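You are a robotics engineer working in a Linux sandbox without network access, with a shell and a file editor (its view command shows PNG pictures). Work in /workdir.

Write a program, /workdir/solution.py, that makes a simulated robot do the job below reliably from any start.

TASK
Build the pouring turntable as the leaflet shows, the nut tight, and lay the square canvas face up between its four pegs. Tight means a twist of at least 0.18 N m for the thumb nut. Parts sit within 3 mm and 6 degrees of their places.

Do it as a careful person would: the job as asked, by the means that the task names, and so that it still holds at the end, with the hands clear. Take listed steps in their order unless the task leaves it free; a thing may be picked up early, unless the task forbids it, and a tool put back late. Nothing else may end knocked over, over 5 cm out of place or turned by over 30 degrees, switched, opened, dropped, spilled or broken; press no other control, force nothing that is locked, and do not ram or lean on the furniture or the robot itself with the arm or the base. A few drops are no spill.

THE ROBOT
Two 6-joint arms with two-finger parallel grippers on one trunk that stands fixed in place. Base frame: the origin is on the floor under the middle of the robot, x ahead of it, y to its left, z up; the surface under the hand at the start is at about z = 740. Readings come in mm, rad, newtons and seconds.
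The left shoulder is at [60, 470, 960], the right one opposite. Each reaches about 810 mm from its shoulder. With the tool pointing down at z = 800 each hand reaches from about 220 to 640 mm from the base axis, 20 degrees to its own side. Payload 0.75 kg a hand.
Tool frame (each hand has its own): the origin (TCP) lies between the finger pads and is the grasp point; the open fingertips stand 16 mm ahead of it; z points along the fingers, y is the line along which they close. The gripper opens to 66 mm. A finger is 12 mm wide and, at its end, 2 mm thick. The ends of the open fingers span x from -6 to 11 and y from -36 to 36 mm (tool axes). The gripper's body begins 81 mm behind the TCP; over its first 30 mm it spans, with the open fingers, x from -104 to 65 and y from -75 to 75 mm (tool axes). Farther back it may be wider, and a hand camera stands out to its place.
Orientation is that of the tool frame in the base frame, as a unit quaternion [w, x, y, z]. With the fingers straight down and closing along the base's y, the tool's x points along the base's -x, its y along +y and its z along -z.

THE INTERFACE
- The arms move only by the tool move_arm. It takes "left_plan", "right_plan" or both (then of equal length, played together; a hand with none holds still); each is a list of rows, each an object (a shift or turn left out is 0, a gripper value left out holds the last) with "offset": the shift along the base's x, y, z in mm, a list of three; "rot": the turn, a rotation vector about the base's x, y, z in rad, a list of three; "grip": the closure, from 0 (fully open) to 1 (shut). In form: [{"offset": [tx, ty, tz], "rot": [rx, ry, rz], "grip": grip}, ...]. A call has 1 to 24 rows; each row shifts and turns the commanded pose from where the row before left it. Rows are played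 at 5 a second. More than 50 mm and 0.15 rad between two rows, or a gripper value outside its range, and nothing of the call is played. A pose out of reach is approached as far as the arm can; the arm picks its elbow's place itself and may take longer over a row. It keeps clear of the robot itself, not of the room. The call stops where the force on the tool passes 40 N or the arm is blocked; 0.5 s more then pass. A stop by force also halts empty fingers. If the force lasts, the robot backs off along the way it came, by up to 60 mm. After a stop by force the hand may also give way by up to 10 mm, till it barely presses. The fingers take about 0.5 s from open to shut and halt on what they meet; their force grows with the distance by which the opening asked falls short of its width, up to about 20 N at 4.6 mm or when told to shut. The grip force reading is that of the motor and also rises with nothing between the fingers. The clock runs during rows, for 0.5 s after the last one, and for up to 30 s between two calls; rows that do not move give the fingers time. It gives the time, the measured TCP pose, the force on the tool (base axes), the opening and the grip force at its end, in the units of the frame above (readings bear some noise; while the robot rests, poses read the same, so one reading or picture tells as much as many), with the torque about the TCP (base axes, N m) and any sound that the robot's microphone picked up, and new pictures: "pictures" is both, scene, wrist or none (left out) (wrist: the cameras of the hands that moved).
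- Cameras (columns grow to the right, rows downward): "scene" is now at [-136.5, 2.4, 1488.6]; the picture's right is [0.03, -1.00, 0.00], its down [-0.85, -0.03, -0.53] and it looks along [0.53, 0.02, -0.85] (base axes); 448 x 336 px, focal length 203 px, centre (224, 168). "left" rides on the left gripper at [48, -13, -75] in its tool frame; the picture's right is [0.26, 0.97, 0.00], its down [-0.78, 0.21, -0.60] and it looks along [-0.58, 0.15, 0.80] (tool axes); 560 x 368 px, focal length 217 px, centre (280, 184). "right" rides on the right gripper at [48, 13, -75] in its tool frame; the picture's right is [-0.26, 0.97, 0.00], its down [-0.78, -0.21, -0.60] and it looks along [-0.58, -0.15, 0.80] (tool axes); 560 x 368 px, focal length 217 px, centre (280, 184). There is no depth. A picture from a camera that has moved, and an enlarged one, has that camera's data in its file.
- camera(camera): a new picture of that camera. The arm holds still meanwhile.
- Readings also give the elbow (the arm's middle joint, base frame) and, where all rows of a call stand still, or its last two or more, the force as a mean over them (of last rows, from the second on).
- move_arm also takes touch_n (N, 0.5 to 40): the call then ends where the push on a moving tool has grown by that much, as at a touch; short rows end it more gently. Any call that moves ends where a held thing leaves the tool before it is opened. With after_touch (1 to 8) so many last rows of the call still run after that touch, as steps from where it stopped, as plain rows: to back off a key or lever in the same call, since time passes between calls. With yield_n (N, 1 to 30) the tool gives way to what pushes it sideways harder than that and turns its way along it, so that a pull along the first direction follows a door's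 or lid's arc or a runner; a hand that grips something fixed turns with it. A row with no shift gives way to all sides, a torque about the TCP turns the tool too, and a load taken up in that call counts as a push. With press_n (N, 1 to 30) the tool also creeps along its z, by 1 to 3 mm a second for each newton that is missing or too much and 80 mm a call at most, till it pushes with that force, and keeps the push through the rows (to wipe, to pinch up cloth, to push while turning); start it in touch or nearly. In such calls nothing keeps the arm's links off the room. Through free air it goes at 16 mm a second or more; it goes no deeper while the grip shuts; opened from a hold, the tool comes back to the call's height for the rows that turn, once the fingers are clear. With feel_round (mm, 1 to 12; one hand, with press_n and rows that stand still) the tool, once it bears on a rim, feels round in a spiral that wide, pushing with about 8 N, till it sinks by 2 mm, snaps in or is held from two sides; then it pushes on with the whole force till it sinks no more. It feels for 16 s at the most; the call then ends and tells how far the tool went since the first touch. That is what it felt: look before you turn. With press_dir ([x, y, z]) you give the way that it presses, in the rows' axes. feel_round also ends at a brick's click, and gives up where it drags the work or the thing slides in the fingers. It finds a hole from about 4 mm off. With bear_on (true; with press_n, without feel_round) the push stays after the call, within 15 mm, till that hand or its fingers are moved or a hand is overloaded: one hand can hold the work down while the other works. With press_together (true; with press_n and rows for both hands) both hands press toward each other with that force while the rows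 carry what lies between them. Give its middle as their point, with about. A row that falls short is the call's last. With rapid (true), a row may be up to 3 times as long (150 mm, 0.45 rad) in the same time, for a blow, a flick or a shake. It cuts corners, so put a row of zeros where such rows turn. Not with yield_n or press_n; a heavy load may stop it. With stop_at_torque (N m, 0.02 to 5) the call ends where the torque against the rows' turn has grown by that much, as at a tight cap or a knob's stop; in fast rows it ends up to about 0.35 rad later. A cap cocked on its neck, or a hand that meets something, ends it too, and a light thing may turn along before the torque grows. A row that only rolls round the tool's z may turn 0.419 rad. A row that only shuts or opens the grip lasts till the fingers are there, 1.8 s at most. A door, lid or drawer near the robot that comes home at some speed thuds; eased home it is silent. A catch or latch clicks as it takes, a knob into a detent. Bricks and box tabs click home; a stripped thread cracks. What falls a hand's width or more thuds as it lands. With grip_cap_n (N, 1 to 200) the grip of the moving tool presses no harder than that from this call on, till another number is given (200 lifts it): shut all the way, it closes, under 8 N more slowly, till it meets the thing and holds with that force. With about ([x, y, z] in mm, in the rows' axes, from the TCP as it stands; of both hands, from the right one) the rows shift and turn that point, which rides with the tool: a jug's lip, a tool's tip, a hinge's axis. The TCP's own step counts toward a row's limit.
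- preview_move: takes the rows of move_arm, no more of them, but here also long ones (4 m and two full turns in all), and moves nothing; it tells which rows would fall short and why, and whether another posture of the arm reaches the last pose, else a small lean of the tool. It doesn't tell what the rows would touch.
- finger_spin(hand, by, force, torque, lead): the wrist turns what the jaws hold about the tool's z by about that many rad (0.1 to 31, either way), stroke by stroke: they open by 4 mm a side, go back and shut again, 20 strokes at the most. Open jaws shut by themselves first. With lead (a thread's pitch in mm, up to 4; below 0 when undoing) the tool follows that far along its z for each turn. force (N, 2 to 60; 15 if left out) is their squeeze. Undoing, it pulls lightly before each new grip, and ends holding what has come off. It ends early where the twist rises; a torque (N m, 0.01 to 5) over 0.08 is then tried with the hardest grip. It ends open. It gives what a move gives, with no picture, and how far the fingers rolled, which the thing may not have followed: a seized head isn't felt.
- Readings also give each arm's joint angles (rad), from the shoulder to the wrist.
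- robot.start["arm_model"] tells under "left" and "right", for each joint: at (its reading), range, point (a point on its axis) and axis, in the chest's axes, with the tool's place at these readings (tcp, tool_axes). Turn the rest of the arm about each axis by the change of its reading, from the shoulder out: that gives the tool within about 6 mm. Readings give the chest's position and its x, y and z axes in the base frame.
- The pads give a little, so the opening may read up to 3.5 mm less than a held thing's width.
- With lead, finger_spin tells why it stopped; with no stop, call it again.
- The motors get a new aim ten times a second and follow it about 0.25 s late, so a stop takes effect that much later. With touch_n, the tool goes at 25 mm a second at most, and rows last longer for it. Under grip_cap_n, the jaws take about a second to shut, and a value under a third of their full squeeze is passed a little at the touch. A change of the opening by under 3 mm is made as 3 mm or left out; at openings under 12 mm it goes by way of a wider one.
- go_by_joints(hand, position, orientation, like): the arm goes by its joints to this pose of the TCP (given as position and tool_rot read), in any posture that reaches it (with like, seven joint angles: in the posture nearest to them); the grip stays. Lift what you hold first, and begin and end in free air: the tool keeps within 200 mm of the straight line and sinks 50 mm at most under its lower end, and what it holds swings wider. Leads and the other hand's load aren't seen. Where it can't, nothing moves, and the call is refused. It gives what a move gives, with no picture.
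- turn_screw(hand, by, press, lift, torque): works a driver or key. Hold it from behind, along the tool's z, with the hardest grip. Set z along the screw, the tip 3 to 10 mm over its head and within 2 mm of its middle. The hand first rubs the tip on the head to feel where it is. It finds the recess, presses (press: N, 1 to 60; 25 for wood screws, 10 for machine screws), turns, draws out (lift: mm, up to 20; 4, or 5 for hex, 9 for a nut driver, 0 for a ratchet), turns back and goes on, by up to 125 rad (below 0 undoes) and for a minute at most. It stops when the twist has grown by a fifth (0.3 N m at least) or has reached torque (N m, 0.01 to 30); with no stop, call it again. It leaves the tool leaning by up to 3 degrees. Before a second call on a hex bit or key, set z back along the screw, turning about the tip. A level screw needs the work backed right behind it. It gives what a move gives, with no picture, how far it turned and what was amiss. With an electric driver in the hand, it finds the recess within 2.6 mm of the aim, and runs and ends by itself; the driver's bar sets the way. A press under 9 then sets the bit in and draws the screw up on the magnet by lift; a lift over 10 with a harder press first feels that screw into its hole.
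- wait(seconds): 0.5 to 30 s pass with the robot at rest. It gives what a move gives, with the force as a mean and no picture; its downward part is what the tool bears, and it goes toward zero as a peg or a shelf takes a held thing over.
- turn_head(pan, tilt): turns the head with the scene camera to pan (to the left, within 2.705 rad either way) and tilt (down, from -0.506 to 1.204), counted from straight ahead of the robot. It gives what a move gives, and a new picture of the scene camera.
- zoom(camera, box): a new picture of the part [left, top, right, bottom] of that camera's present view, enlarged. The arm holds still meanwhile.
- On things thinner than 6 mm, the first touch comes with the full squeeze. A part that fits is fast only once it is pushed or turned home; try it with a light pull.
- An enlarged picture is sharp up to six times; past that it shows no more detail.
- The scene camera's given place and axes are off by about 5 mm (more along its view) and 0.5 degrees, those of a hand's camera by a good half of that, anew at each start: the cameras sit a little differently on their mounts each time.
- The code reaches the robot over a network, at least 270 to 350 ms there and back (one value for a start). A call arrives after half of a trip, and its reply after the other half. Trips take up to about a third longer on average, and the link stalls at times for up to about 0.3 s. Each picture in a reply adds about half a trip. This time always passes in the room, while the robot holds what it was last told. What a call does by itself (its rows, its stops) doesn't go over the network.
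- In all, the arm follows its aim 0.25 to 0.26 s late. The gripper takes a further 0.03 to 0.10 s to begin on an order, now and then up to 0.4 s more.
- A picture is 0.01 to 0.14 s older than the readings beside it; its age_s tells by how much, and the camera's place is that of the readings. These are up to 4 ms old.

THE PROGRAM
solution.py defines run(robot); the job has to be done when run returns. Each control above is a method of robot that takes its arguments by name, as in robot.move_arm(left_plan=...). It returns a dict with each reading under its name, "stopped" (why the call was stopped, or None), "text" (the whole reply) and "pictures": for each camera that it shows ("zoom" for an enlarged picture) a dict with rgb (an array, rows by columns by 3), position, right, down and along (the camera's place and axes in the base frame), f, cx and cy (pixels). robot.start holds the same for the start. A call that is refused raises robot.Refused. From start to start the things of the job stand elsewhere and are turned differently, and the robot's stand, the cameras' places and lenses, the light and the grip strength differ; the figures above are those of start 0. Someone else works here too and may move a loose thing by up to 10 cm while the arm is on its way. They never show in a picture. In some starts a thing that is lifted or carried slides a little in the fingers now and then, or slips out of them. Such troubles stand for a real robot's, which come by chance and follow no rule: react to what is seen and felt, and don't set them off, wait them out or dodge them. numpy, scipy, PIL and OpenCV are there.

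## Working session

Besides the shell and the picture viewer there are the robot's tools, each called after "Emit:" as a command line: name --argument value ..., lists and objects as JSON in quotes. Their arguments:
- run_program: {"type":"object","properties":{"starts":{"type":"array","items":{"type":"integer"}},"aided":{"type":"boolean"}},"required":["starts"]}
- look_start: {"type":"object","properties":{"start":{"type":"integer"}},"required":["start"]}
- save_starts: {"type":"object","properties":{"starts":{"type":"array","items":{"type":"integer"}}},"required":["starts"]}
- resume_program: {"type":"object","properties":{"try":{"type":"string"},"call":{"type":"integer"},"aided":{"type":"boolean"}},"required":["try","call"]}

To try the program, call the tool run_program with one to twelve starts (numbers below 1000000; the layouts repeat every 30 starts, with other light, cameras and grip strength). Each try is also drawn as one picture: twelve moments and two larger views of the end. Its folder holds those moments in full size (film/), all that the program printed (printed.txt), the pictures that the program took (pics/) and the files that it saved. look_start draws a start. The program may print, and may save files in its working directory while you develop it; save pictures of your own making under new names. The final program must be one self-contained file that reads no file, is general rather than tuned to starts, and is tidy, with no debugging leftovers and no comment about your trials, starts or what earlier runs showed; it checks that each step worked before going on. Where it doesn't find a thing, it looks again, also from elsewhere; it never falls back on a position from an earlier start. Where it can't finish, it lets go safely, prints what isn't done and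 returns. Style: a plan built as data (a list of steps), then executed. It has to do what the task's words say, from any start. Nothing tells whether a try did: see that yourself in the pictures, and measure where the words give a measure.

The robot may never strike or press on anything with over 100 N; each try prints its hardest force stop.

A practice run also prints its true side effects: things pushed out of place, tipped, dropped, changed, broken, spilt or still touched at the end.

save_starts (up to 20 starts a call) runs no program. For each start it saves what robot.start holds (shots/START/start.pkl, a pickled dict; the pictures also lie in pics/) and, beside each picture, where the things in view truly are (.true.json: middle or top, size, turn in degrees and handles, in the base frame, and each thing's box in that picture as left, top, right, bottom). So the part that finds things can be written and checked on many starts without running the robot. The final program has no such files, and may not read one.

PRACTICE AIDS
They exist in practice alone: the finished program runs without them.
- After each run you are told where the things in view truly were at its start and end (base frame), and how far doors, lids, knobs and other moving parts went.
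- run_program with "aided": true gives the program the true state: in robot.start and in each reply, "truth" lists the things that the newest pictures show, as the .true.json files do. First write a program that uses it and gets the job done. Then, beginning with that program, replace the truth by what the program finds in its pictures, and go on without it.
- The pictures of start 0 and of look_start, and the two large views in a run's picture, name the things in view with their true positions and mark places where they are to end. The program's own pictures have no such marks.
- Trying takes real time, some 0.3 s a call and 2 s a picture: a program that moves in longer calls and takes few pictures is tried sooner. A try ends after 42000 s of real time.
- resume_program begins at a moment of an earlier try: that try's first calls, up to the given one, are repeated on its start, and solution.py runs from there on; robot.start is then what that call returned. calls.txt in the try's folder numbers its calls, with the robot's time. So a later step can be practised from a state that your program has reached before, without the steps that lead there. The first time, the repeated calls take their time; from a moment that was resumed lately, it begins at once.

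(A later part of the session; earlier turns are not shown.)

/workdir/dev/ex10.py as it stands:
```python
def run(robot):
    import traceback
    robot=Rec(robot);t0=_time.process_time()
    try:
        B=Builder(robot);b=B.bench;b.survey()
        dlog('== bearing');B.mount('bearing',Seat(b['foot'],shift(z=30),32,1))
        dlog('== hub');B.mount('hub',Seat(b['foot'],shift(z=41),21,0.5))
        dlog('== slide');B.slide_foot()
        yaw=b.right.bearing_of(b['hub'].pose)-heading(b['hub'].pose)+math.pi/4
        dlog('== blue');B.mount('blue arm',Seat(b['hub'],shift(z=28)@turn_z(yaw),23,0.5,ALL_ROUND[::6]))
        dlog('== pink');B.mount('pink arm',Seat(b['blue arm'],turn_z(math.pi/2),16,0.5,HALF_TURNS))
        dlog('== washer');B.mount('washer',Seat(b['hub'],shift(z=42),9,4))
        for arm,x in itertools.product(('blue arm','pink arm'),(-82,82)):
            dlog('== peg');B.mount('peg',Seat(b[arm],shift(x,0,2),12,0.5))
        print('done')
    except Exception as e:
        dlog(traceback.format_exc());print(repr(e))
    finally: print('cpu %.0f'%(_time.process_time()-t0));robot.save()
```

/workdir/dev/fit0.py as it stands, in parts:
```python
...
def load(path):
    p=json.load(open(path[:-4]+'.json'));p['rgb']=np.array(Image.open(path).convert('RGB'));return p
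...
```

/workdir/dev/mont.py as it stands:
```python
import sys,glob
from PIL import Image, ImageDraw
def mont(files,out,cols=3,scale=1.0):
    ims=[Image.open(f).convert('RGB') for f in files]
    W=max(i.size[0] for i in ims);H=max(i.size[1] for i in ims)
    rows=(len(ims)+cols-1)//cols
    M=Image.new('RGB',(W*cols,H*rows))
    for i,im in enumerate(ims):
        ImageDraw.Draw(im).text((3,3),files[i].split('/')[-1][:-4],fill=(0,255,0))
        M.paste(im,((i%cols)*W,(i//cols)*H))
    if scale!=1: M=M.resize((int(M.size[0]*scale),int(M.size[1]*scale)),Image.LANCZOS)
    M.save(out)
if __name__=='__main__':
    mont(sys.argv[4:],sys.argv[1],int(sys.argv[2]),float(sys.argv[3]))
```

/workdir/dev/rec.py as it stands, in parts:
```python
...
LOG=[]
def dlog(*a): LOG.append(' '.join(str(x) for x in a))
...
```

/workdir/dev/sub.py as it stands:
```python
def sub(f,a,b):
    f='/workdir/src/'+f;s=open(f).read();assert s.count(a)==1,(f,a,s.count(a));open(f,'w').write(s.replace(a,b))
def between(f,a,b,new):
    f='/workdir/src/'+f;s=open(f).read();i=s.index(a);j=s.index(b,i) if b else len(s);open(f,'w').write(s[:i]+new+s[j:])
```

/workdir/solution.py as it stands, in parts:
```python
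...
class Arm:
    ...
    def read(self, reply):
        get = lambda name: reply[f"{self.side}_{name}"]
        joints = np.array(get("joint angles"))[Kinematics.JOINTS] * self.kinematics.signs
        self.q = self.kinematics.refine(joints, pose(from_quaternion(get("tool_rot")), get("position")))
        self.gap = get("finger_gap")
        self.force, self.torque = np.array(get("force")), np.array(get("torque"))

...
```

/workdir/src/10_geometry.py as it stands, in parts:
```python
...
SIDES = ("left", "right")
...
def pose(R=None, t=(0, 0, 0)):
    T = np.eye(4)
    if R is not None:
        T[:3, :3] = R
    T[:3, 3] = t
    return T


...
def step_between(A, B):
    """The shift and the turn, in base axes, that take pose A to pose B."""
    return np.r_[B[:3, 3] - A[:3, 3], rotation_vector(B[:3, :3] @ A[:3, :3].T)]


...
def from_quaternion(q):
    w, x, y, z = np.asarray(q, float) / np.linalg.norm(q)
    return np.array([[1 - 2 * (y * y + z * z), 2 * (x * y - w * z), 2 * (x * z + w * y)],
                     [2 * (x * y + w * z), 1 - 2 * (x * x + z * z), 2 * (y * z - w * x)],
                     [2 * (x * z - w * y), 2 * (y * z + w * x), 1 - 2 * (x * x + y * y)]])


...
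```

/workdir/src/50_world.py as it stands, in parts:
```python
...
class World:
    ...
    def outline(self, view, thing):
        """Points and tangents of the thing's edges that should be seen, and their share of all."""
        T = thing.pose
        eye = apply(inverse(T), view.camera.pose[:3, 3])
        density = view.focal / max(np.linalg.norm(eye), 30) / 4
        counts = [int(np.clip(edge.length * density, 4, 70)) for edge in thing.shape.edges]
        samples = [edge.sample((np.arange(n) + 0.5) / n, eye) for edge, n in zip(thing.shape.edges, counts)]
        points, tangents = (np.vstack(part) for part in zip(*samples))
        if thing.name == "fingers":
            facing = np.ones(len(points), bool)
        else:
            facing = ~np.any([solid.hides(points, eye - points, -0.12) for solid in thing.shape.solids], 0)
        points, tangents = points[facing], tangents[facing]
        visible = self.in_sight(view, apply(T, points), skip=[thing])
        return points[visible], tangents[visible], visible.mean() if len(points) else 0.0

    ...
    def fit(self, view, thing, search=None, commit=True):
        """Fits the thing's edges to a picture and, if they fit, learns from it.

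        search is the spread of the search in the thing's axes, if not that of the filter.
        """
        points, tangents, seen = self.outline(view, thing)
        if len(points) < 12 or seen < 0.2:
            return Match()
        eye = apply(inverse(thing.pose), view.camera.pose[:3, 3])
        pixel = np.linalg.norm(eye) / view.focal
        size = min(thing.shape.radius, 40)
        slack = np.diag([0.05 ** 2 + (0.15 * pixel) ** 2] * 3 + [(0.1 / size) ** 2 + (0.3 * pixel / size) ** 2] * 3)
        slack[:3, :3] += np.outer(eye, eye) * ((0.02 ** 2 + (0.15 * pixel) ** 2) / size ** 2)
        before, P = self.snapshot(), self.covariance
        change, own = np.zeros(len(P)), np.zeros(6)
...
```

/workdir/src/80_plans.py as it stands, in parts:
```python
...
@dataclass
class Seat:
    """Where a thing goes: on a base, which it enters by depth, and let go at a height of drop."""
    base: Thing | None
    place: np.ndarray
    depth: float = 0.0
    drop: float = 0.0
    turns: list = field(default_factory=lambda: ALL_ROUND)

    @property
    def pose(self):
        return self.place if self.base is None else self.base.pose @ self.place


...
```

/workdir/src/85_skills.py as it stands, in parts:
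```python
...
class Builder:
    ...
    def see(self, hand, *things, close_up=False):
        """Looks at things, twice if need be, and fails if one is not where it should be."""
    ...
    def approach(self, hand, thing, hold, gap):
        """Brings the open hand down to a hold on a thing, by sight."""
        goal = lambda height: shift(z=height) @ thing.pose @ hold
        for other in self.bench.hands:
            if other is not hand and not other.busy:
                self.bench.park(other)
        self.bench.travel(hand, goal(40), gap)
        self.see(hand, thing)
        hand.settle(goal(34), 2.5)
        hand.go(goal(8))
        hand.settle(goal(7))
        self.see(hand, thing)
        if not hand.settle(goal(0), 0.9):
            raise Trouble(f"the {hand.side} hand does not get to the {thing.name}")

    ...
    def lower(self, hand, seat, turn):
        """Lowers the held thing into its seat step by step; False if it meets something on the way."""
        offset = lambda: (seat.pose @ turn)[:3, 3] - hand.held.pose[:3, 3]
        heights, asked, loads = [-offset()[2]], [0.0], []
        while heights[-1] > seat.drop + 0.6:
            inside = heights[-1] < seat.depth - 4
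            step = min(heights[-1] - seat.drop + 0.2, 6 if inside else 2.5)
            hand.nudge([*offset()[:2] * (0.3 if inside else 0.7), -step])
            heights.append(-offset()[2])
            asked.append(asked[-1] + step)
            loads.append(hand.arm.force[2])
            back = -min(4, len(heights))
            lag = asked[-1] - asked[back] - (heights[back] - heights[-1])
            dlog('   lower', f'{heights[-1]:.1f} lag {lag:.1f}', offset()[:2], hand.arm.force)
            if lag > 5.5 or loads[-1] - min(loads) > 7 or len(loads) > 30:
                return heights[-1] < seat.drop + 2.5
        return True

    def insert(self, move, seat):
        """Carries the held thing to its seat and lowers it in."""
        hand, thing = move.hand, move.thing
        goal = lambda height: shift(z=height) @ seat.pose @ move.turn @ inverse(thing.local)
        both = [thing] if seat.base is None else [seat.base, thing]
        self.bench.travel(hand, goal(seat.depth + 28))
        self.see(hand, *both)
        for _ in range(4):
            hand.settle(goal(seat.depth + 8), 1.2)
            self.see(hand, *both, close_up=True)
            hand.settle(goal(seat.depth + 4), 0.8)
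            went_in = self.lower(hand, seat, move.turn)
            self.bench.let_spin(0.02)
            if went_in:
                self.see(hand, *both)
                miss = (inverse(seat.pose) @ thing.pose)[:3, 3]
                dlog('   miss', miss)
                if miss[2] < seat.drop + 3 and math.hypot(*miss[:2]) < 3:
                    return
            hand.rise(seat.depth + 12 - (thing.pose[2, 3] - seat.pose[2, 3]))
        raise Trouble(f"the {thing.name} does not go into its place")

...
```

Emit:
run_program --starts '[1]' --aided true

```text
start 1: the program ran to its end; ended at 189 s after 120 calls; force stops 0; side effects: spin hub is still touched; picture: runs/019_start1/film.png
truly, at the start (base frame, mm): spindle foot middle [344.0, -26.0, 771.0], turned -52.0 degrees; thrust bearing middle [523.0, -56.0, 745.0], turned -89.0 degrees; turntable hub middle [344.0, 352.0, 765.0], turned -14.0 degrees; blue cross arm middle [320.0, -379.0, 747.0], turned -89.0 degrees; pink cross arm middle [247.0, -329.0, 747.0], turned -87.0 degrees; steel washer middle [555.0, -243.0, 757.0], turned -82.0 degrees; canvas peg middle [385.0, -186.0, 763.0], turned -86.0 degrees; canvas peg middle [388.0, -240.0, 763.0], turned -86.0 degrees; canvas peg middle [392.0, -295.0, 763.0], turned -86.0 degrees; canvas peg middle [396.0, -350.0, 763.0], turned -86.0 degrees; square blank canvas middle [337.0, 189.0, 788.0], turned -84.0 degrees; thumb nut middle [563.0, -297.0, 753.0], turned -82.0 degrees; peg block middle [390.0, -268.0, 748.0], turned -86.0 degrees; canvas stand block middle [337.0, 189.0, 760.0], turned -84.0 degrees; washer board middle [559.0, -273.0, 748.0], turned -82.0 degrees; leaflet middle [664.0, 65.0, 873.0], turned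 -91.0 degrees
truly, at the end (base frame, mm): spindle foot middle [344.0, -25.0, 771.0], turned -52.0 degrees; turntable hub middle [343.0, -24.0, 808.0], turned -59.0 degrees; blue cross arm middle [320.0, -379.0, 747.0], turned -89.0 degrees; pink cross arm middle [247.0, -329.0, 747.0], turned -87.0 degrees; steel washer middle [555.0, -243.0, 757.0], turned -82.0 degrees; canvas peg middle [385.0, -186.0, 763.0], turned -86.0 degrees; canvas peg middle [388.0, -240.0, 763.0], turned -86.0 degrees; canvas peg middle [392.0, -295.0, 763.0], turned -86.0 degrees; canvas peg middle [396.0, -350.0, 763.0], turned -86.0 degrees; square blank canvas middle [337.0, 189.0, 788.0], turned -84.0 degrees; thumb nut middle [563.0, -297.0, 753.0], turned -82.0 degrees; canvas stand block middle [337.0, 189.0, 760.0], turned -84.0 degrees; peg block middle [390.0, -268.0, 748.0], turned -86.0 degrees; leaflet middle [664.0, 65.0, 873.0], turned -91.0 degrees; washer board middle [559.0, -273.0, 748.0], turned -82.0 degrees
Trouble('the foot is not where it should be')
cpu 11
```

```bash
cd /workdir; d=$(ls -d runs/* | tail -1); sed -n '/== bearing/,$p' $d/log.txt | cut -c1-200 | head -190
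```

```text
== bearing
move bearing right 1.44 lean 0.45
#27 pic11 right: *bearing 0.90/0.8(0.6,-5.2,0.5)
#36 pic12 right: *bearing 0.91/0.1(0.6,-5.2,0.5)
#45 pic13 right: *foot 0.69/2.0(0.3,-5.4,0.4), *bearing 0.87/0.5(0.5,-5.1,0.2)
#51 pic14 right: *foot 0.62/1.0(0.3,-5.3,0.4), *bearing 0.89/0.4(0.1,-5.5,0.3)
   lower 33.4 lag 0.3 [-0.41 -0.54] [-4.1 -5.5  2.2]
   lower 29.7 lag -0.9 [-0.08  0.51] [0.4 1.2 2.7]
   lower 26.5 lag -1.6 [-0.31  0.88] [0.5 1.1 2.8]
   lower 21.5 lag -0.9 [-0.22  0.79] [1.7 2.5 2.9]
   lower 16.0 lag 0.8 [-0.25  0.97] [2.3 2.5 3.7]
   lower 10.0 lag 1.4 [-0.38  0.94] [1.2 0.7 3.6]
   lower 3.1 lag -0.4 [-0.16  0.72] [0.3 0.6 3.5]
   lower 0.7 lag -1.1 [-0.17  0.74] [-0.6 -1.1  3.7]
#63 pic15 right: *foot 0.75/1.2(0.2,-5.3,0.5), *bearing 0.86/0.2(0.2,-5.6,0.4)
   miss [ 0.02 -0.36  0.38]
#66 pic16 right: foot 0.79/0.4(0.2,-5.3,0.5), *bearing 0.91/1.0(0.3,-5.4,-0.5)
   proud -0.46
== hub
move hub left 0.62 lean 0.15
#70 pic17 left: *hub 0.76/1.6(0.6,-5.5,0.4)
#75 pic18 left: *hub 0.73/1.1(1.1,-5.7,0.4)
#82 pic19 left: *foot 0.81/0.5(0.8,-5.3,0.5), *hub 0.64/0.7(0.9,-5.1,-0.4)
#88 pic20 left: *foot! 0.00/0.0(0.7,-5.3,0.5), *hub 0.59/0.4(0.7,-5.2,-0.0)
#89 pic21 left: *foot 0.80/0.6(0.8,-5.2,0.4), *hub 0.61/0.2(0.7,-5.2,0.1)
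   lower 24.3 lag -0.4 [-1.    0.72] [  7.9 -12.7  -2.8]
   lower 21.7 lag -0.5 [-0.39 -0.28] [  8.2 -13.3  -3.1]
   lower 17.2 lag -2.5 [-0.18 -0.21] [ 4.1 -8.1 -0.5]
   lower 15.5 lag -1.3 [ 0.21 -0.27] [ 0.8 -2.9  0. ]
   lower 13.0 lag 2.2 [ 0.26 -0.34] [ 4.7 -8.2  3.1]
   lower 10.1 lag 7.4 [ 0.37 -0.38] [ 0.4 -2.5  5.4]
#107 pic22 left: bearing! 0.18/0.5, *foot! 0.00/0.0(0.8,-6.2,0.4), *hub 0.53/3.8(0.5,-6.4,-0.8)
#108 pic23 left: bearing! 0.22/0.5, *foot 0.78/1.2(0.8,-6.2,0.4), *hub 0.61/1.4(0.7,-6.7,-0.6)
   lower 22.9 lag -0.1 [ 0.09 -0.99] [0.2 1.1 1.7]
   lower 19.7 lag -0.8 [ 0.1  -0.93] [-7.1 11.8  1.3]
   lower 17.1 lag -0.9 [-0.2  -0.51] [-6.2 10.4  1.3]
   lower 14.3 lag -1.1 [-0.25 -0.35] [-6.3 11.7  0.3]
   lower 7.7 lag -1.0 [ 0.48 -0.24] [ 1.9 -1.5  2.2]
   lower 3.1 lag 0.5 [ 0.36 -0.49] [ 3.6 -4.2  3.6]
   lower 1.5 lag 2.0 [ 0.18 -0.39] [ 3.1 -4.5  4.3]
   lower 0.6 lag 2.8 [ 0.39 -0.19] [ 1.8 -3.   4.3]
#119 pic24 left: *foot! 0.00/0.0(0.8,-6.2,0.4), *hub 0.59/0.8(1.3,-6.5,-0.3)
#120 pic25 left: *foot! 0.00/0.0(0.8,-6.2,0.4), *hub 0.55/1.0(1.2,-6.3,-0.4)
Traceback (most recent call last):
  File "solution.py", line 1643, in run
    dlog('== hub');B.mount('hub',Seat(b['foot'],shift(z=41),21,0.5))
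                   ~~~~~~~^^^^^^^^^^^^^^^^^^^^^^^^^^^^^^^^^^^^^^^^^^
  File "solution.py", line 1584, in mount
    self.release(self.bring(name, seat), seat)
                 ~~~~~~~~~~^^^^^^^^^^^^
  File "solution.py", line 1575, in bring
    self.insert(move, seat)
    ~~~~~~~~~~~^^^^^^^^^^^^
  File "solution.py", line 1491, in insert
    self.see(hand, *both)
    ~~~~~~~~^^^^^^^^^^^^^
  File "solution.py", line 1425, in see
    raise Trouble(f"the {lost.name} is not where it should be")
<run_path>.Trouble: the foot is not where it should be
```

```bash
cd /workdir; d=runs/019_start1; python3 dev/mont.py pics/m.png 3 0.9 $d/ov0{18,19,20,21,22,24}.jpg
```

```text
(no output)
```

View /workdir/pics/m.png

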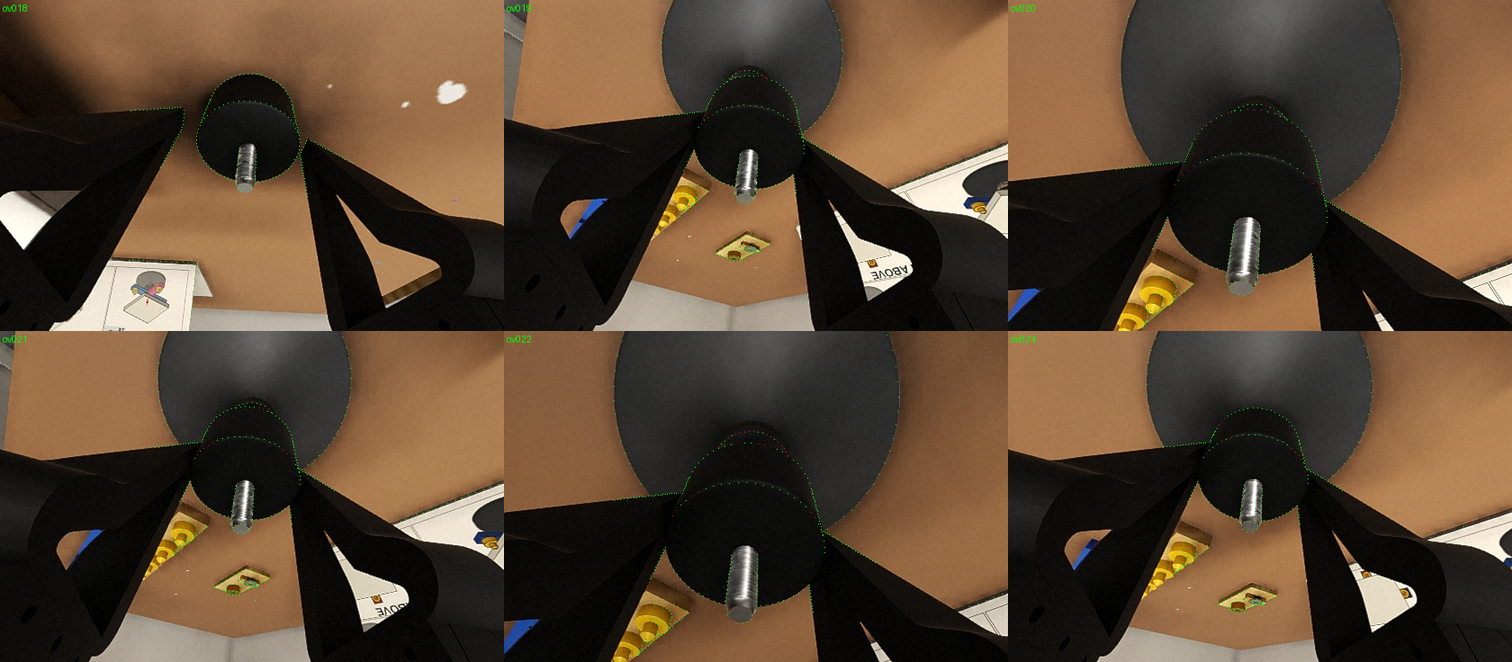

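```bash
cd /workdir; python3 - <<'E'
exec(open('/workdir/dev/sub.py').read())
f='50_world.py'
sub(f,'''        points, tangents = points[facing], tangents[facing]
''','''        lengths = np.repeat([edge.length / n for edge, n in zip(thing.shape.edges, counts)], counts)[facing]
        points, tangents = points[facing], tangents[facing]
''')
sub(f,"visible.mean() if len(points) else 0.0","lengths[visible].sum() / (lengths.sum() + 1e-9)")
sub(f,"seen < 0.2:","seen < 0.15:")
between('80_plans.py','''class Seat:''','''    turns: list''','''class Seat:
    """Where a thing goes, with heights over that place."""
    base: Thing | None
    place: np.ndarray
    depth: float = 0.0      # where it begins to go in
    home: float = 2.0       # from where it would slide home by itself
    drop: float = 0.5       # where it is let go
''')
f='85_skills.py'
sub(f,"return heights[-1] < seat.drop + 2.5","return heights[-1] < seat.home")
sub(f,"miss[2] < seat.drop + 3 and","miss[2] < seat.home + 0.5 and")
sub(f,'''                self.see(hand, *both)
                miss''','''                self.see(hand, thing)
                miss''')
sub(f,"            dlog('   lower', f'{heights[-1]:.1f} lag {lag:.1f}', offset()[:2], hand.arm.force)\n","            LOG[-1] += f' | {heights[-1]:.1f} L{lag:.0f} e{np.linalg.norm(offset()[:2]):.1f} F{loads[-1]:.0f}'\n")
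sub(f,"        while heights[-1] >","        dlog('   lower')\n        while heights[-1] >")
E
python3 - <<'E'
s=open('/workdir/dev/ex10.py').read()
s=s.replace("32,1)","32,25)").replace("21,0.5)","21,14)").replace("23,0.5,ALL","23,14,0.5,ALL").replace("16,0.5,HALF","16,3.5,0.5,HALF").replace("9,4)","9,6,4)").replace("12,0.5)","12,6)")
open('/workdir/dev/ex10.py','w').write(s)
E
cat src/*.py dev/rec.py dev/ex10.py > solution.py
```

```text
(no output)
```

Emit:
run_program --starts '[1,13]' --aided true

```text
start 1: the program ran to its end; ended at 86 s after 39 calls; force stops 0; side effects: none; picture: runs/020_start1/film.png
truly, at the start (base frame, mm): spindle foot middle [344.0, -26.0, 771.0], turned -52.0 degrees; thrust bearing middle [523.0, -56.0, 745.0], turned -89.0 degrees; turntable hub middle [344.0, 352.0, 765.0], turned -14.0 degrees; blue cross arm middle [320.0, -379.0, 747.0], turned -89.0 degrees; pink cross arm middle [247.0, -329.0, 747.0], turned -87.0 degrees; steel washer middle [555.0, -243.0, 757.0], turned -82.0 degrees; canvas peg middle [385.0, -186.0, 763.0], turned -86.0 degrees; canvas peg middle [388.0, -240.0, 763.0], turned -86.0 degrees; canvas peg middle [392.0, -295.0, 763.0], turned -86.0 degrees; canvas peg middle [396.0, -350.0, 763.0], turned -86.0 degrees; square blank canvas middle [337.0, 189.0, 788.0], turned -84.0 degrees; thumb nut middle [563.0, -297.0, 753.0], turned -82.0 degrees; peg block middle [390.0, -268.0, 748.0], turned -86.0 degrees; canvas stand block middle [337.0, 189.0, 760.0], turned -84.0 degrees; washer board middle [559.0, -273.0, 748.0], turned -82.0 degrees; leaflet middle [664.0, 65.0, 873.0], turned -91.0 degrees
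truly, at the end (base frame, mm): spindle foot middle [344.0, -26.0, 771.0], turned -52.0 degrees; thrust bearing middle [523.0, -56.0, 745.0], turned -89.0 degrees; turntable hub middle [344.0, 352.0, 765.0], turned -14.0 degrees; blue cross arm middle [320.0, -379.0, 747.0], turned -89.0 degrees; pink cross arm middle [247.0, -329.0, 747.0], turned -87.0 degrees; steel washer middle [555.0, -243.0, 757.0], turned -82.0 degrees; canvas peg middle [385.0, -186.0, 763.0], turned -86.0 degrees; canvas peg middle [388.0, -240.0, 763.0], turned -86.0 degrees; canvas peg middle [392.0, -295.0, 763.0], turned -86.0 degrees; canvas peg middle [396.0, -350.0, 763.0], turned -86.0 degrees; square blank canvas middle [337.0, 189.0, 788.0], turned -84.0 degrees; thumb nut middle [563.0, -297.0, 753.0], turned -82.0 degrees; leaflet middle [664.0, 65.0, 873.0], turned -91.0 degrees; washer board middle [559.0, -273.0, 748.0], turned -82.0 degrees; peg block middle [390.0, -268.0, 748.0], turned -86.0 degrees; canvas stand block middle [337.0, 189.0, 760.0], turned -84.0 degrees
Trouble('the right hand does not get to the bearing')
cpu 10

start 13: the program ran to its end; ended at 218 s after 144 calls; force stops 0; side effects: none; picture: runs/020_start13/film.png
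truly, at the start (base frame, mm): spindle foot middle [465.0, 104.0, 771.0], turned 169.0 degrees; turntable hub middle [285.0, 132.0, 765.0], turned 19.0 degrees; blue cross arm middle [287.0, -177.0, 747.0], turned -88.0 degrees; pink cross arm middle [204.0, -212.0, 747.0], turned -92.0 degrees; steel washer middle [469.0, -90.0, 757.0], turned -113.0 degrees; canvas peg middle [355.0, -42.0, 763.0], turned -88.0 degrees; canvas peg middle [356.0, -97.0, 763.0], turned -88.0 degrees; canvas peg middle [358.0, -152.0, 763.0], turned -88.0 degrees; canvas peg middle [320.0, -403.0, 759.0], turned -130.0 degrees; square blank canvas middle [422.0, 315.0, 788.0], turned -88.0 degrees; thumb nut middle [435.0, -151.0, 753.0], turned 164.0 degrees; peg block middle [357.0, -124.0, 748.0], turned -88.0 degrees; washer board middle [457.0, -118.0, 748.0], turned -113.0 degrees; canvas stand block middle [422.0, 315.0, 760.0], turned -88.0 degrees; leaflet middle [668.0, 5.0, 873.0], turned -88.0 degrees
truly, at the end (base frame, mm): spindle foot middle [465.0, 104.0, 771.0], turned 169.0 degrees; thrust bearing middle [465.0, 104.0, 775.0], turned 7.0 degrees; turntable hub middle [465.0, 104.0, 806.0], turned 32.0 degrees; blue cross arm middle [287.0, -177.0, 747.0], turned -88.0 degrees; pink cross arm middle [204.0, -212.0, 747.0], turned -92.0 degrees; steel washer middle [469.0, -90.0, 757.0], turned -113.0 degrees; canvas peg middle [355.0, -42.0, 763.0], turned -88.0 degrees; canvas peg middle [356.0, -97.0, 763.0], turned -88.0 degrees; canvas peg middle [358.0, -152.0, 763.0], turned -88.0 degrees; canvas peg middle [320.0, -403.0, 759.0], turned -130.0 degrees; square blank canvas middle [422.0, 315.0, 788.0], turned -88.0 degrees; thumb nut middle [435.0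, -151.0, 753.0], turned 164.0 degrees; leaflet middle [668.0, 5.0, 873.0], turned -88.0 degrees; canvas stand block middle [422.0, 315.0, 760.0], turned -88.0 degrees; washer board middle [457.0, -118.0, 748.0], turned -113.0 degrees; peg block middle [357.0, -124.0, 748.0], turned -88.0 degrees
Trouble('no free place for the foot within reach')
cpu 14
```

```bash
cd /workdir; for d in $(ls -d runs/* | tail -2); do echo $d; sed -n '/== bearing/,$p' $d/log.txt | cut -c1-250 | head -120; done
```

```text
runs/020_start1
== bearing
move bearing right 1.44 lean 0.45
#27 pic11 right: *bearing 0.90/0.9(0.5,-5.1,0.5)
#34 pic12 right: *bearing 0.90/0.5(0.5,-5.1,0.5)
Traceback (most recent call last):
  File "solution.py", line 1645, in run
    dlog('== bearing');B.mount('bearing',Seat(b['foot'],shift(z=30),32,25))
                       ~~~~~~~^^^^^^^^^^^^^^^^^^^^^^^^^^^^^^^^^^^^^^^^^^^^^
  File "solution.py", line 1587, in mount
    self.release(self.bring(name, seat), seat)
                 ~~~~~~~~~~^^^^^^^^^^^^
  File "solution.py", line 1577, in bring
    self.pick(move)
    ~~~~~~~~~^^^^^^
  File "solution.py", line 1451, in pick
    self.approach(hand, thing, move.hold, GRIPS[thing.name].opening)
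    ~~~~~~~~~~~~~^^^^^^^^^^^^^^^^^^^^^^^^^^^^^^^^^^^^^^^^^^^^^^^^^^^
  File "solution.py", line 1447, in approach
    raise Trouble(f"the {hand.side} hand does not get to the {thing.name}")
<run_path>.Trouble: the right hand does not get to the bearing

runs/020_start13
== bearing
move bearing left 0.56 lean 0.15
#28 pic11 left: *bearing 0.88/0.8(-2.5,-1.7,0.6)
#33 pic12 left: *bearing 0.86/0.8(-2.2,-1.8,0.7)
#42 pic13 left: *foot 0.63/0.9(-2.0,-2.3,0.3), *bearing 0.54/2.6(-2.2,-2.1,1.2)
#46 pic14 left: *foot 0.63/0.5(-2.0,-2.3,0.3), *bearing! 0.54/0.5(-2.5,-1.7,1.1)
#47 pic15 left: *foot 0.64/0.3(-2.0,-2.3,0.3), *bearing 0.55/0.3(-1.5,-1.7,0.8)
   lower | 31.1 L3 e0.5 F2 | 31.1 L5 e0.5 F5 | 31.1 L8 e0.4 F6
#58 pic16 left: *foot 0.65/0.9(-2.0,-2.4,0.3), *bearing! 0.58/0.3(-2.0,-1.7,0.5)
#59 pic17 left: *foot 0.64/0.3(-1.9,-2.4,0.3), *bearing 0.58/0.1(-2.0,-1.8,0.5)
   lower | 35.0 L0 e0.9 F2 | 32.8 L0 e0.7 F3 | 31.2 L1 e0.6 F4 | 30.9 L3 e0.6 F7 | 30.7 L5 e0.8 F11
#73 pic18 left: *foot 0.64/1.2(-1.9,-2.4,0.3), *bearing! 0.59/0.2(-2.2,-1.8,0.8)
#74 pic19 left: *foot 0.64/0.3(-1.8,-2.4,0.3), *bearing 0.59/0.2(-2.0,-1.9,0.1)
   lower | 33.7 L-0 e1.3 F1 | 32.6 L1 e2.4 F2 | 32.0 L3 e2.0 F-0 | 32.0 L6 e1.8 F0
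#86 pic20 left: *foot 0.65/0.5(-1.8,-2.4,0.3), *bearing! 0.58/0.2(-2.0,-1.9,0.5)
#87 pic21 left: *foot 0.62/0.2(-1.7,-2.4,0.3), *bearing 0.57/0.2(-1.8,-2.0,0.5)
   lower | 30.5 L-3 e1.7 F1 | 28.2 L-2 e1.1 F5 | 24.2 L-4 e1.3 F3 | 17.2 L-2 e1.4 F4 | 7.7 L-6 e1.5 F3 | 0.3 L-6 e1.6 F4
#97 pic22 left: foot 0.64/1.0(-1.6,-2.4,0.3), *bearing! 0.60/0.3(-1.3,-1.9,0.5)
#98 pic23 left: *bearing 0.66/0.6(-1.1,-1.9,0.3)
   miss [ 0.26 -0.29  0.48]
#101 pic24 left: foot 0.72/1.1(-1.5,-2.5,0.3), *bearing 0.85/0.5(-1.5,-2.4,0.7)
   proud 0.92
== hub
move hub left 0.31 lean 0.15
#105 pic25 left: foot 0.70/1.0(-1.3,-2.5,0.3), *hub 0.67/1.6(-2.4,-1.7,0.2)
#112 pic26 left: foot 0.62/0.5(-1.2,-2.5,0.3), *hub 0.64/1.2(-2.3,-1.7,0.2)
#121 pic27 left: *foot 0.74/0.3(-1.4,-2.3,0.3), *hub 0.61/0.6(-0.8,-2.0,-0.2)
#127 pic28 left: *foot 0.72/0.5(-1.4,-2.3,0.3), *hub 0.59/0.5(-1.3,-2.3,0.1)
   lower | 22.4 L-1 e2.2 F1 | 20.2 L-0 e0.6 F1 | 20.1 L2 e1.3 F5 | 19.9 L5 e1.2 F7 | 14.6 L2 e0.3 F3 | 7.0 L-2 e0.5 F2 | 2.6 L-3 e0.5 F5 | 0.4 L0 e0.7 F3
#141 pic29 left: foot 0.74/0.5(-1.4,-2.3,0.3), *hub 0.52/0.6(-1.4,-1.9,-0.5)
   miss [-0.21  0.44 -0.29]
#144 pic30 left: foot 0.72/0.3(-1.4,-2.3,0.3), *hub 0.58/0.9(-1.4,-2.2,-0.2)
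   proud -1.02
== slide
Traceback (most recent call last):
  File "solution.py", line 1647, in run
    dlog('== slide');B.slide_foot()
                     ~~~~~~~~~~~~^^
  File "solution.py", line 1528, in slide_foot
    hand, hold, way = plan_shove(self.bench)
                      ~~~~~~~~~~^^^^^^^^^^^^
  File "solution.py", line 1390, in plan_shove
    raise Trouble("no free place for the foot within reach")
<run_path>.Trouble: no free place for the foot within reach
```

```bash
cd /workdir; cat > dev/calls.py <<'E'
import sys,pickle,numpy as np
exec(open('src/10_geometry.py').read());np.set_printoptions(linewidth=220,suppress=True,precision=1)
log=pickle.load(open(f'runs/{sys.argv[1]}/log.pkl','rb'));a,b=int(sys.argv[2]),int(sys.argv[3]);last={}
for i,(n,kw,r) in enumerate(log[:b+1]):
    for h in SIDES:
        if h+'_position' not in r: continue
        T=pose(from_quaternion(r[h+'_tool_rot']),r[h+'_position']);q=np.array(r[h+'_joint angles'])[[0,1,3,4,5,6]]
        if i>=a and h+'_plan' in kw:
            c=np.sum([np.r_[x.get('offset',[0]*3),x.get('rot',[0]*3)] for x in kw[h+'_plan']],0);s=step_between(last[h][0],T)
            print(i,h[0],len(kw[h+'_plan']),'cmd',c[:3],(c[3:]*1e3).round(),'got',s[:3],(s[3:]*1e3).round(),'dq',((q-last[h][1])*1e3).round(),'F',np.round(r[h+'_force']),'gap',r[h+'_finger_gap'],r['stopped'] or '')
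        last[h]=T,q
    if i>=a and n!='move_arm': print(i,n,r.get('text','')[:int(sys.argv[4]) if len(sys.argv)>4 else 0])
print({h:last[h][1].round(2).tolist() for h in last})
E
python3 dev/calls.py 020_start1 27 39; python3 dev/calls.py 020_start13 59 97;  d=runs/020_start13; python3 dev/mont.py pics/m.png 3 0.9 $d/ov0{12,13,14,16,22,24}.jpg
```

```text
27 camera 
28 r 1 cmd [ 2.3  1.7 -0.9] [-7.  8. -0.] got [-1.2 -0.2 -6.5] [-18.  16.   8.] dq [  0.  19. -22.   5.  28.  -9.] F [-9. -6.  2.] gap 49.9 
29 r 2 cmd [ 2.   1.6 11.6] [ 23. -25. -11.] got [3.2 0.5 0.4] [ 10. -15. -15.] dq [  0.   0.   5. -14. -23.  21.] F [ 9.  9. -4.] gap 49.9 
30 r 2 cmd [ 1.6  3.2 10.7] [ 16. -15.   3.] got [1.7 1.8 7.6] [ 13. -14.  -0.] dq [  0. -14.   3.  -1.  -8.   2.] F [ 9.  8. -5.] gap 49.9 
31 r 2 cmd [2.9 4.2 8.3] [ 8. -8. -0.] got [0.3 1.7 2.6] [ 4.  2. -1.] dq [ 2.  0. -7.  5.  7.  0.] F [ 2.  0. -5.] gap 49.9 
32 r 4 cmd [ -2.7  -2.  -37.4] [-15.  14.   6.] got [  2.3   3.2 -12.7] [ 14. -17.   9.] dq [  0.  26.   2.   5. -51. -12.] F [2. 0. 2.] gap 49.9 
33 r 2 cmd [ -2.   -2.3 -10.2] [-14.  15.  -2.] got [ -3.1  -2.8 -11.7] [-18.  17.  -3.] dq [ 2. 20.  0. -5.  3.  7.] F [-3. -3.  3.] gap 49.9 
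34 camera 
35 r 2 cmd [ 3.6 -3.3 -6.3] [-0.  0. -6.] got [-1.9 -0.6 -9.1] [-3.  5.  2.] dq [ 0. 15.  0.  5. -8. -7.] F [-9. -6.  4.] gap 49.9 
36 r 1 cmd [2.3 0.6 1.1] [-1.  1. -0.] got [2.2 1.3 1. ] [ 1. -2. -0.] dq [  0.   6. -14.   2.   7.  -2.] F [-9. -7.  3.] gap 49.9 
37 r 1 cmd [ 0.6 -0.4  0.7] [-0. -0. -0.] got [0.7 0.4 0.4] [0. 0. 0.] dq [-2.  1. -5.  0.  5.  0.] F [-9. -7.  3.] gap 49.9 
38 r 2 cmd [ 0.3 -0.4  8.4] [ 6. -7.  0.] got [-0.5 -1.8 -0.5] [-5.  7. -1.] dq [ 0.  0.  0.  0.  9. -2.] F [ 3.  3. -3.] gap 49.9 
39 r 1 cmd [-2.7  4.1  0.9] [ 11. -13.   5.] got [ 1.1  0.5 -1. ] [  7. -12.   0.] dq [  0.  -1.   9.  -4. -25.   4.] F [ 9.  8. -3.] gap 50.2 
{'left': [0.03, -0.25, 2.08, 0.05, 1.36, 0.02], 'right': [0.74, 0.92, 1.2, 0.03, 0.55, -0.12]}
59 camera 
60 l 1 cmd [-0.8  1.2 -3.1] [-0.  0. -0.] got [-1.   0.6 -1.7] [ 2. -0.  0.] dq [ 2.  0.  7. -2. -5.  0.] F [10. -9. -2.] gap 31.7 
61 l 2 cmd [ 1.2 -1.3 -8. ] [ 5.  5. -0.] got [ 1.6 -1.6  0.2] [-9. -7. -3.] dq [  0.   0.   2.  -1. -12.   0.] F [-2.  2. -0.] gap 31.7 
62 l 2 cmd [-4.1  3.9 -5.8] [10. 10. -0.] got [-3.3  2.8 -3.9] [10.  9. -3.] dq [ 0.  0. 12.  1.  0. -3.] F [ 3. -3.  1.] gap 31.7 
63 l 1 cmd [ 4.  -3.6  3.8] [-6. -6.  0.] got [1.4 0.  2.4] [ 4. -3. -2.] dq [ 0.  0. -9. -5.  8.  0.] F [-8.  7.  0.] gap 31.7 
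64 l 1 cmd [ 0.5 -1.8 -0.4] [ 0. -0. -1.] got [ 1.6 -2.1  0.9] [-3. -4.  2.] dq [  2.   5. -12.   0.   4.   1.] F [-9.  9.  1.] gap 31.7 
65 l 1 cmd [-3.3  2.8 -6. ] [ 8.  9. -0.] got [-1.1 -0.6 -2.4] [-4.  3.  2.] dq [ 0.  0.  7.  5. -9.  2.] F [ 2. -1.  2.] gap 31.7 
66 l 1 cmd [ 2.8  4.1 -2.9] [1. 1. 8.] got [-0.3  1.  -2.2] [ 0.  2. -2.] dq [ 0.  4.  3.  0. -3. -2.] F [ 1. -2.  3.] gap 31.7 
67 l 1 cmd [ 0.4 -0.1 -2.5] [-0.  0. -0.] got [ 0.3  0.2 -1.6] [ 2. -0.  2.] dq [-2.  2.  0.  0. -4.  0.] F [ 0. -1.  4.] gap 31.7 
68 l 1 cmd [ 0.2 -0.3 -2.5] [-0.  0. -0.] got [ 0.1  0.1 -0.2] [0. 0. 0.] dq [0. 1. 0. 0. 0. 0.] F [-1. -1.  7.] gap 31.7 
69 l 1 cmd [ 0.2 -0.3 -2.5] [-0.  0. -0.] got [ 0.   0.2 -0.2] [0. 0. 0.] dq [0. 0. 0. 0. 0. 0.] F [-4.  3. 11.] gap 31.7 
70 l 3 cmd [ 4.6 -4.3 28.4] [-22. -24.   0.] got [0.1 0.5 2.1] [ 3.  6. -2.] dq [-2. -1. -7.  2. 14. -5.] F [-2. -0. -5.] gap 31.7 
71 l 1 cmd [-2.1 -3.2  6.1] [ 0. -0. -6.] got [ 0.9 -0.7  6. ] [-0.  0.  2.] dq [  0.  -4. -14.   0.  19.   0.] F [-0. -0. -5.] gap 31.7 
72 l 1 cmd [-0.6 -0.4  1. ] [-0. -0.  0.] got [ 0.2 -0.1  0.7] [0. 0. 0.] dq [ 0.  0. -1.  0.  2.  0.] F [ 1. -0. -5.] gap 31.7 
73 zoom 
74 camera 
75 l 1 cmd [-3.4  3.1 -6.1] [ 6.  6. -0.] got [-0.6  0.  -0.2] [-7. -5.  1.] dq [  0.  -9.  15.   0. -18.   4.] F [ 10. -10.  -3.] gap 31.7 
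76 l 2 cmd [ -3.4   2.8 -12.2] [15. 15. -0.] got [-1.7  1.7 -2.4] [ 8.  1. -3.] dq [ 2.  0.  9. -3. -1. -2.] F [ 4. -2.  1.] gap 31.7 
77 l 1 cmd [ 2.6 -3.6  1.1] [-5. -5. -1.] got [ 0.4 -0.8  1.9] [ 0.  2. -0.] dq [  0.   4. -10.   0.  12.   2.] F [-9. 10.  1.] gap 31.7 
78 l 1 cmd [ 0.9 -1.1 -2.5] [-0. -0. -0.] got [ 1.2 -0.7 -2.4] [2. 2. 0.] dq [ 0.  9. -9.  0.  0.  0.] F [-8.  9.  1.] gap 31.7 
79 l 1 cmd [-0.  -0.5 -2.9] [ 0.  1. -0.] got [ 0.7 -1.9 -2.8] [-2. -2. -0.] dq [ 2.  6. -5.  0. -4.  0.] F [-5.  6.  1.] gap 31.7 
80 l 1 cmd [-2.2  2.5 -4.6] [ 5.  5. -0.] got [ 0.4 -0.9 -1.1] [-7. -5.  2.] dq [  0.   0.   3.   0. -14.   3.] F [ 1. -1.  2.] gap 31.7 
81 l 2 cmd [3.5 2.2 8.3] [-14. -14.   6.] got [-0.3  0.4 -0.6] [-5. -3. -0.] dq [  0.  -5.  14.   0. -13.   0.] F [ 9. -9. -0.] gap 31.7 
82 l 1 cmd [-0.7  1.3 -2.5] [-0.  0. -0.] got [-0.3  0.3  0. ] [-5. -7. -2.] dq [  0.  -5.  12.   0. -14.   0.] F [10. -9.  0.] gap 31.7 
83 l 2 cmd [ 3.5 -3.3 20.3] [-14. -15.   0.] got [-2.   1.8  7.6] [10. 11.  1.] dq [  0. -12.  -5.   1.  31.  -3.] F [-1. -0. -6.] gap 31.7 
84 l 2 cmd [ -0.9   1.7 -11.7] [15. 16.  0.] got [ 1.6 -1.5  1.2] [-9. -7.  1.] dq [ 0.  0. -3.  0. -7.  0.] F [ 2. -3.  1.] gap 31.7 
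85 l 1 cmd [-1.3  2.1  7.1] [-6. -6. -0.] got [-1.2  1.2 -0.3] [9. 7. 1.] dq [0. 0. 0. 0. 9. 0.] F [ 7. -8. -4.] gap 31.7 
86 zoom 
87 camera 
88 l 3 cmd [ -2.1   3.4 -15.9] [15. 16. -0.] got [-2.7  3.3 -7.7] [ 0.  2. -2.] dq [ -2.  -2.  29.   0. -26.   0.] F [ 4. -4. -1.] gap 31.7 
89 l 1 cmd [ 3.  -2.7  2.7] [ 0. -0.  0.] got [ 1.2 -0.4  3.6] [5. 3. 0.] dq [ -2.   2. -15.   0.  20.  -2.] F [-9.  8.  1.] gap 31.7 
90 l 1 cmd [ 2.1 -2.4 -0.4] [ 0. -0.  0.] got [ 3.  -2.5 -0.7] [-0.  0.  2.] dq [  0.  16. -27.   0.  11.   0.] F [-9.  8.  0.] gap 31.7 
91 l 2 cmd [-4.7 -0.4 -7. ] [ 8.  9. -6.] got [-1.   0.9 -5.1] [ 7.  9. -2.] dq [ 0.  8. -1.  0.  3.  0.] F [-6.  6.  1.] gap 31.7 
92 l 1 cmd [ 3.1 -3.6 -1.8] [-5. -6. -0.] got [ 0.  -0.8 -2.3] [ 0.  2. -0.] dq [ 2.  7. -6.  2. -1.  0.] F [-8.  8.  5.] gap 31.7 
93 l 1 cmd [ 0.5 -0.5 -2.5] [-0.  0. -0.] got [ 0.2  0.4 -4. ] [2. 2. 0.] dq [ 0.  9.  0. -2. -4.  0.] F [-10.  10.   3.] gap 31.7 
94 l 2 cmd [ -3.3   3.  -10.8] [11. 11. -0.] got [-0.1  0.  -7. ] [4. 1. 0.] dq [ 0. 12. -1.  0. -9.  0.] F [-3.  3.  4.] gap 31.7 
95 l 1 cmd [-0.2  0.  -7.5] [ 2.  2. -0.] got [ 0.   0.  -9.5] [ 1.  4. -2.] dq [  0.  18.   1.   0. -15.   0.] F [-5.  6.  3.] gap 31.7 
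96 l 2 cmd [-0.7  0.5 -9.5] [ 5.  5. -0.] got [-0.2  0.  -7.4] [0. 0. 0.] dq [  0.  12.   4.  -1. -14.   2.] F [0. 1. 4.] gap 31.7 
97 camera 
{'left': [0.77, 0.81, 1.23, -0.09, 1.0, -2.62], 'right': [0.07, -0.24, 2.08, 0.04, 1.32, 0.05]}
```

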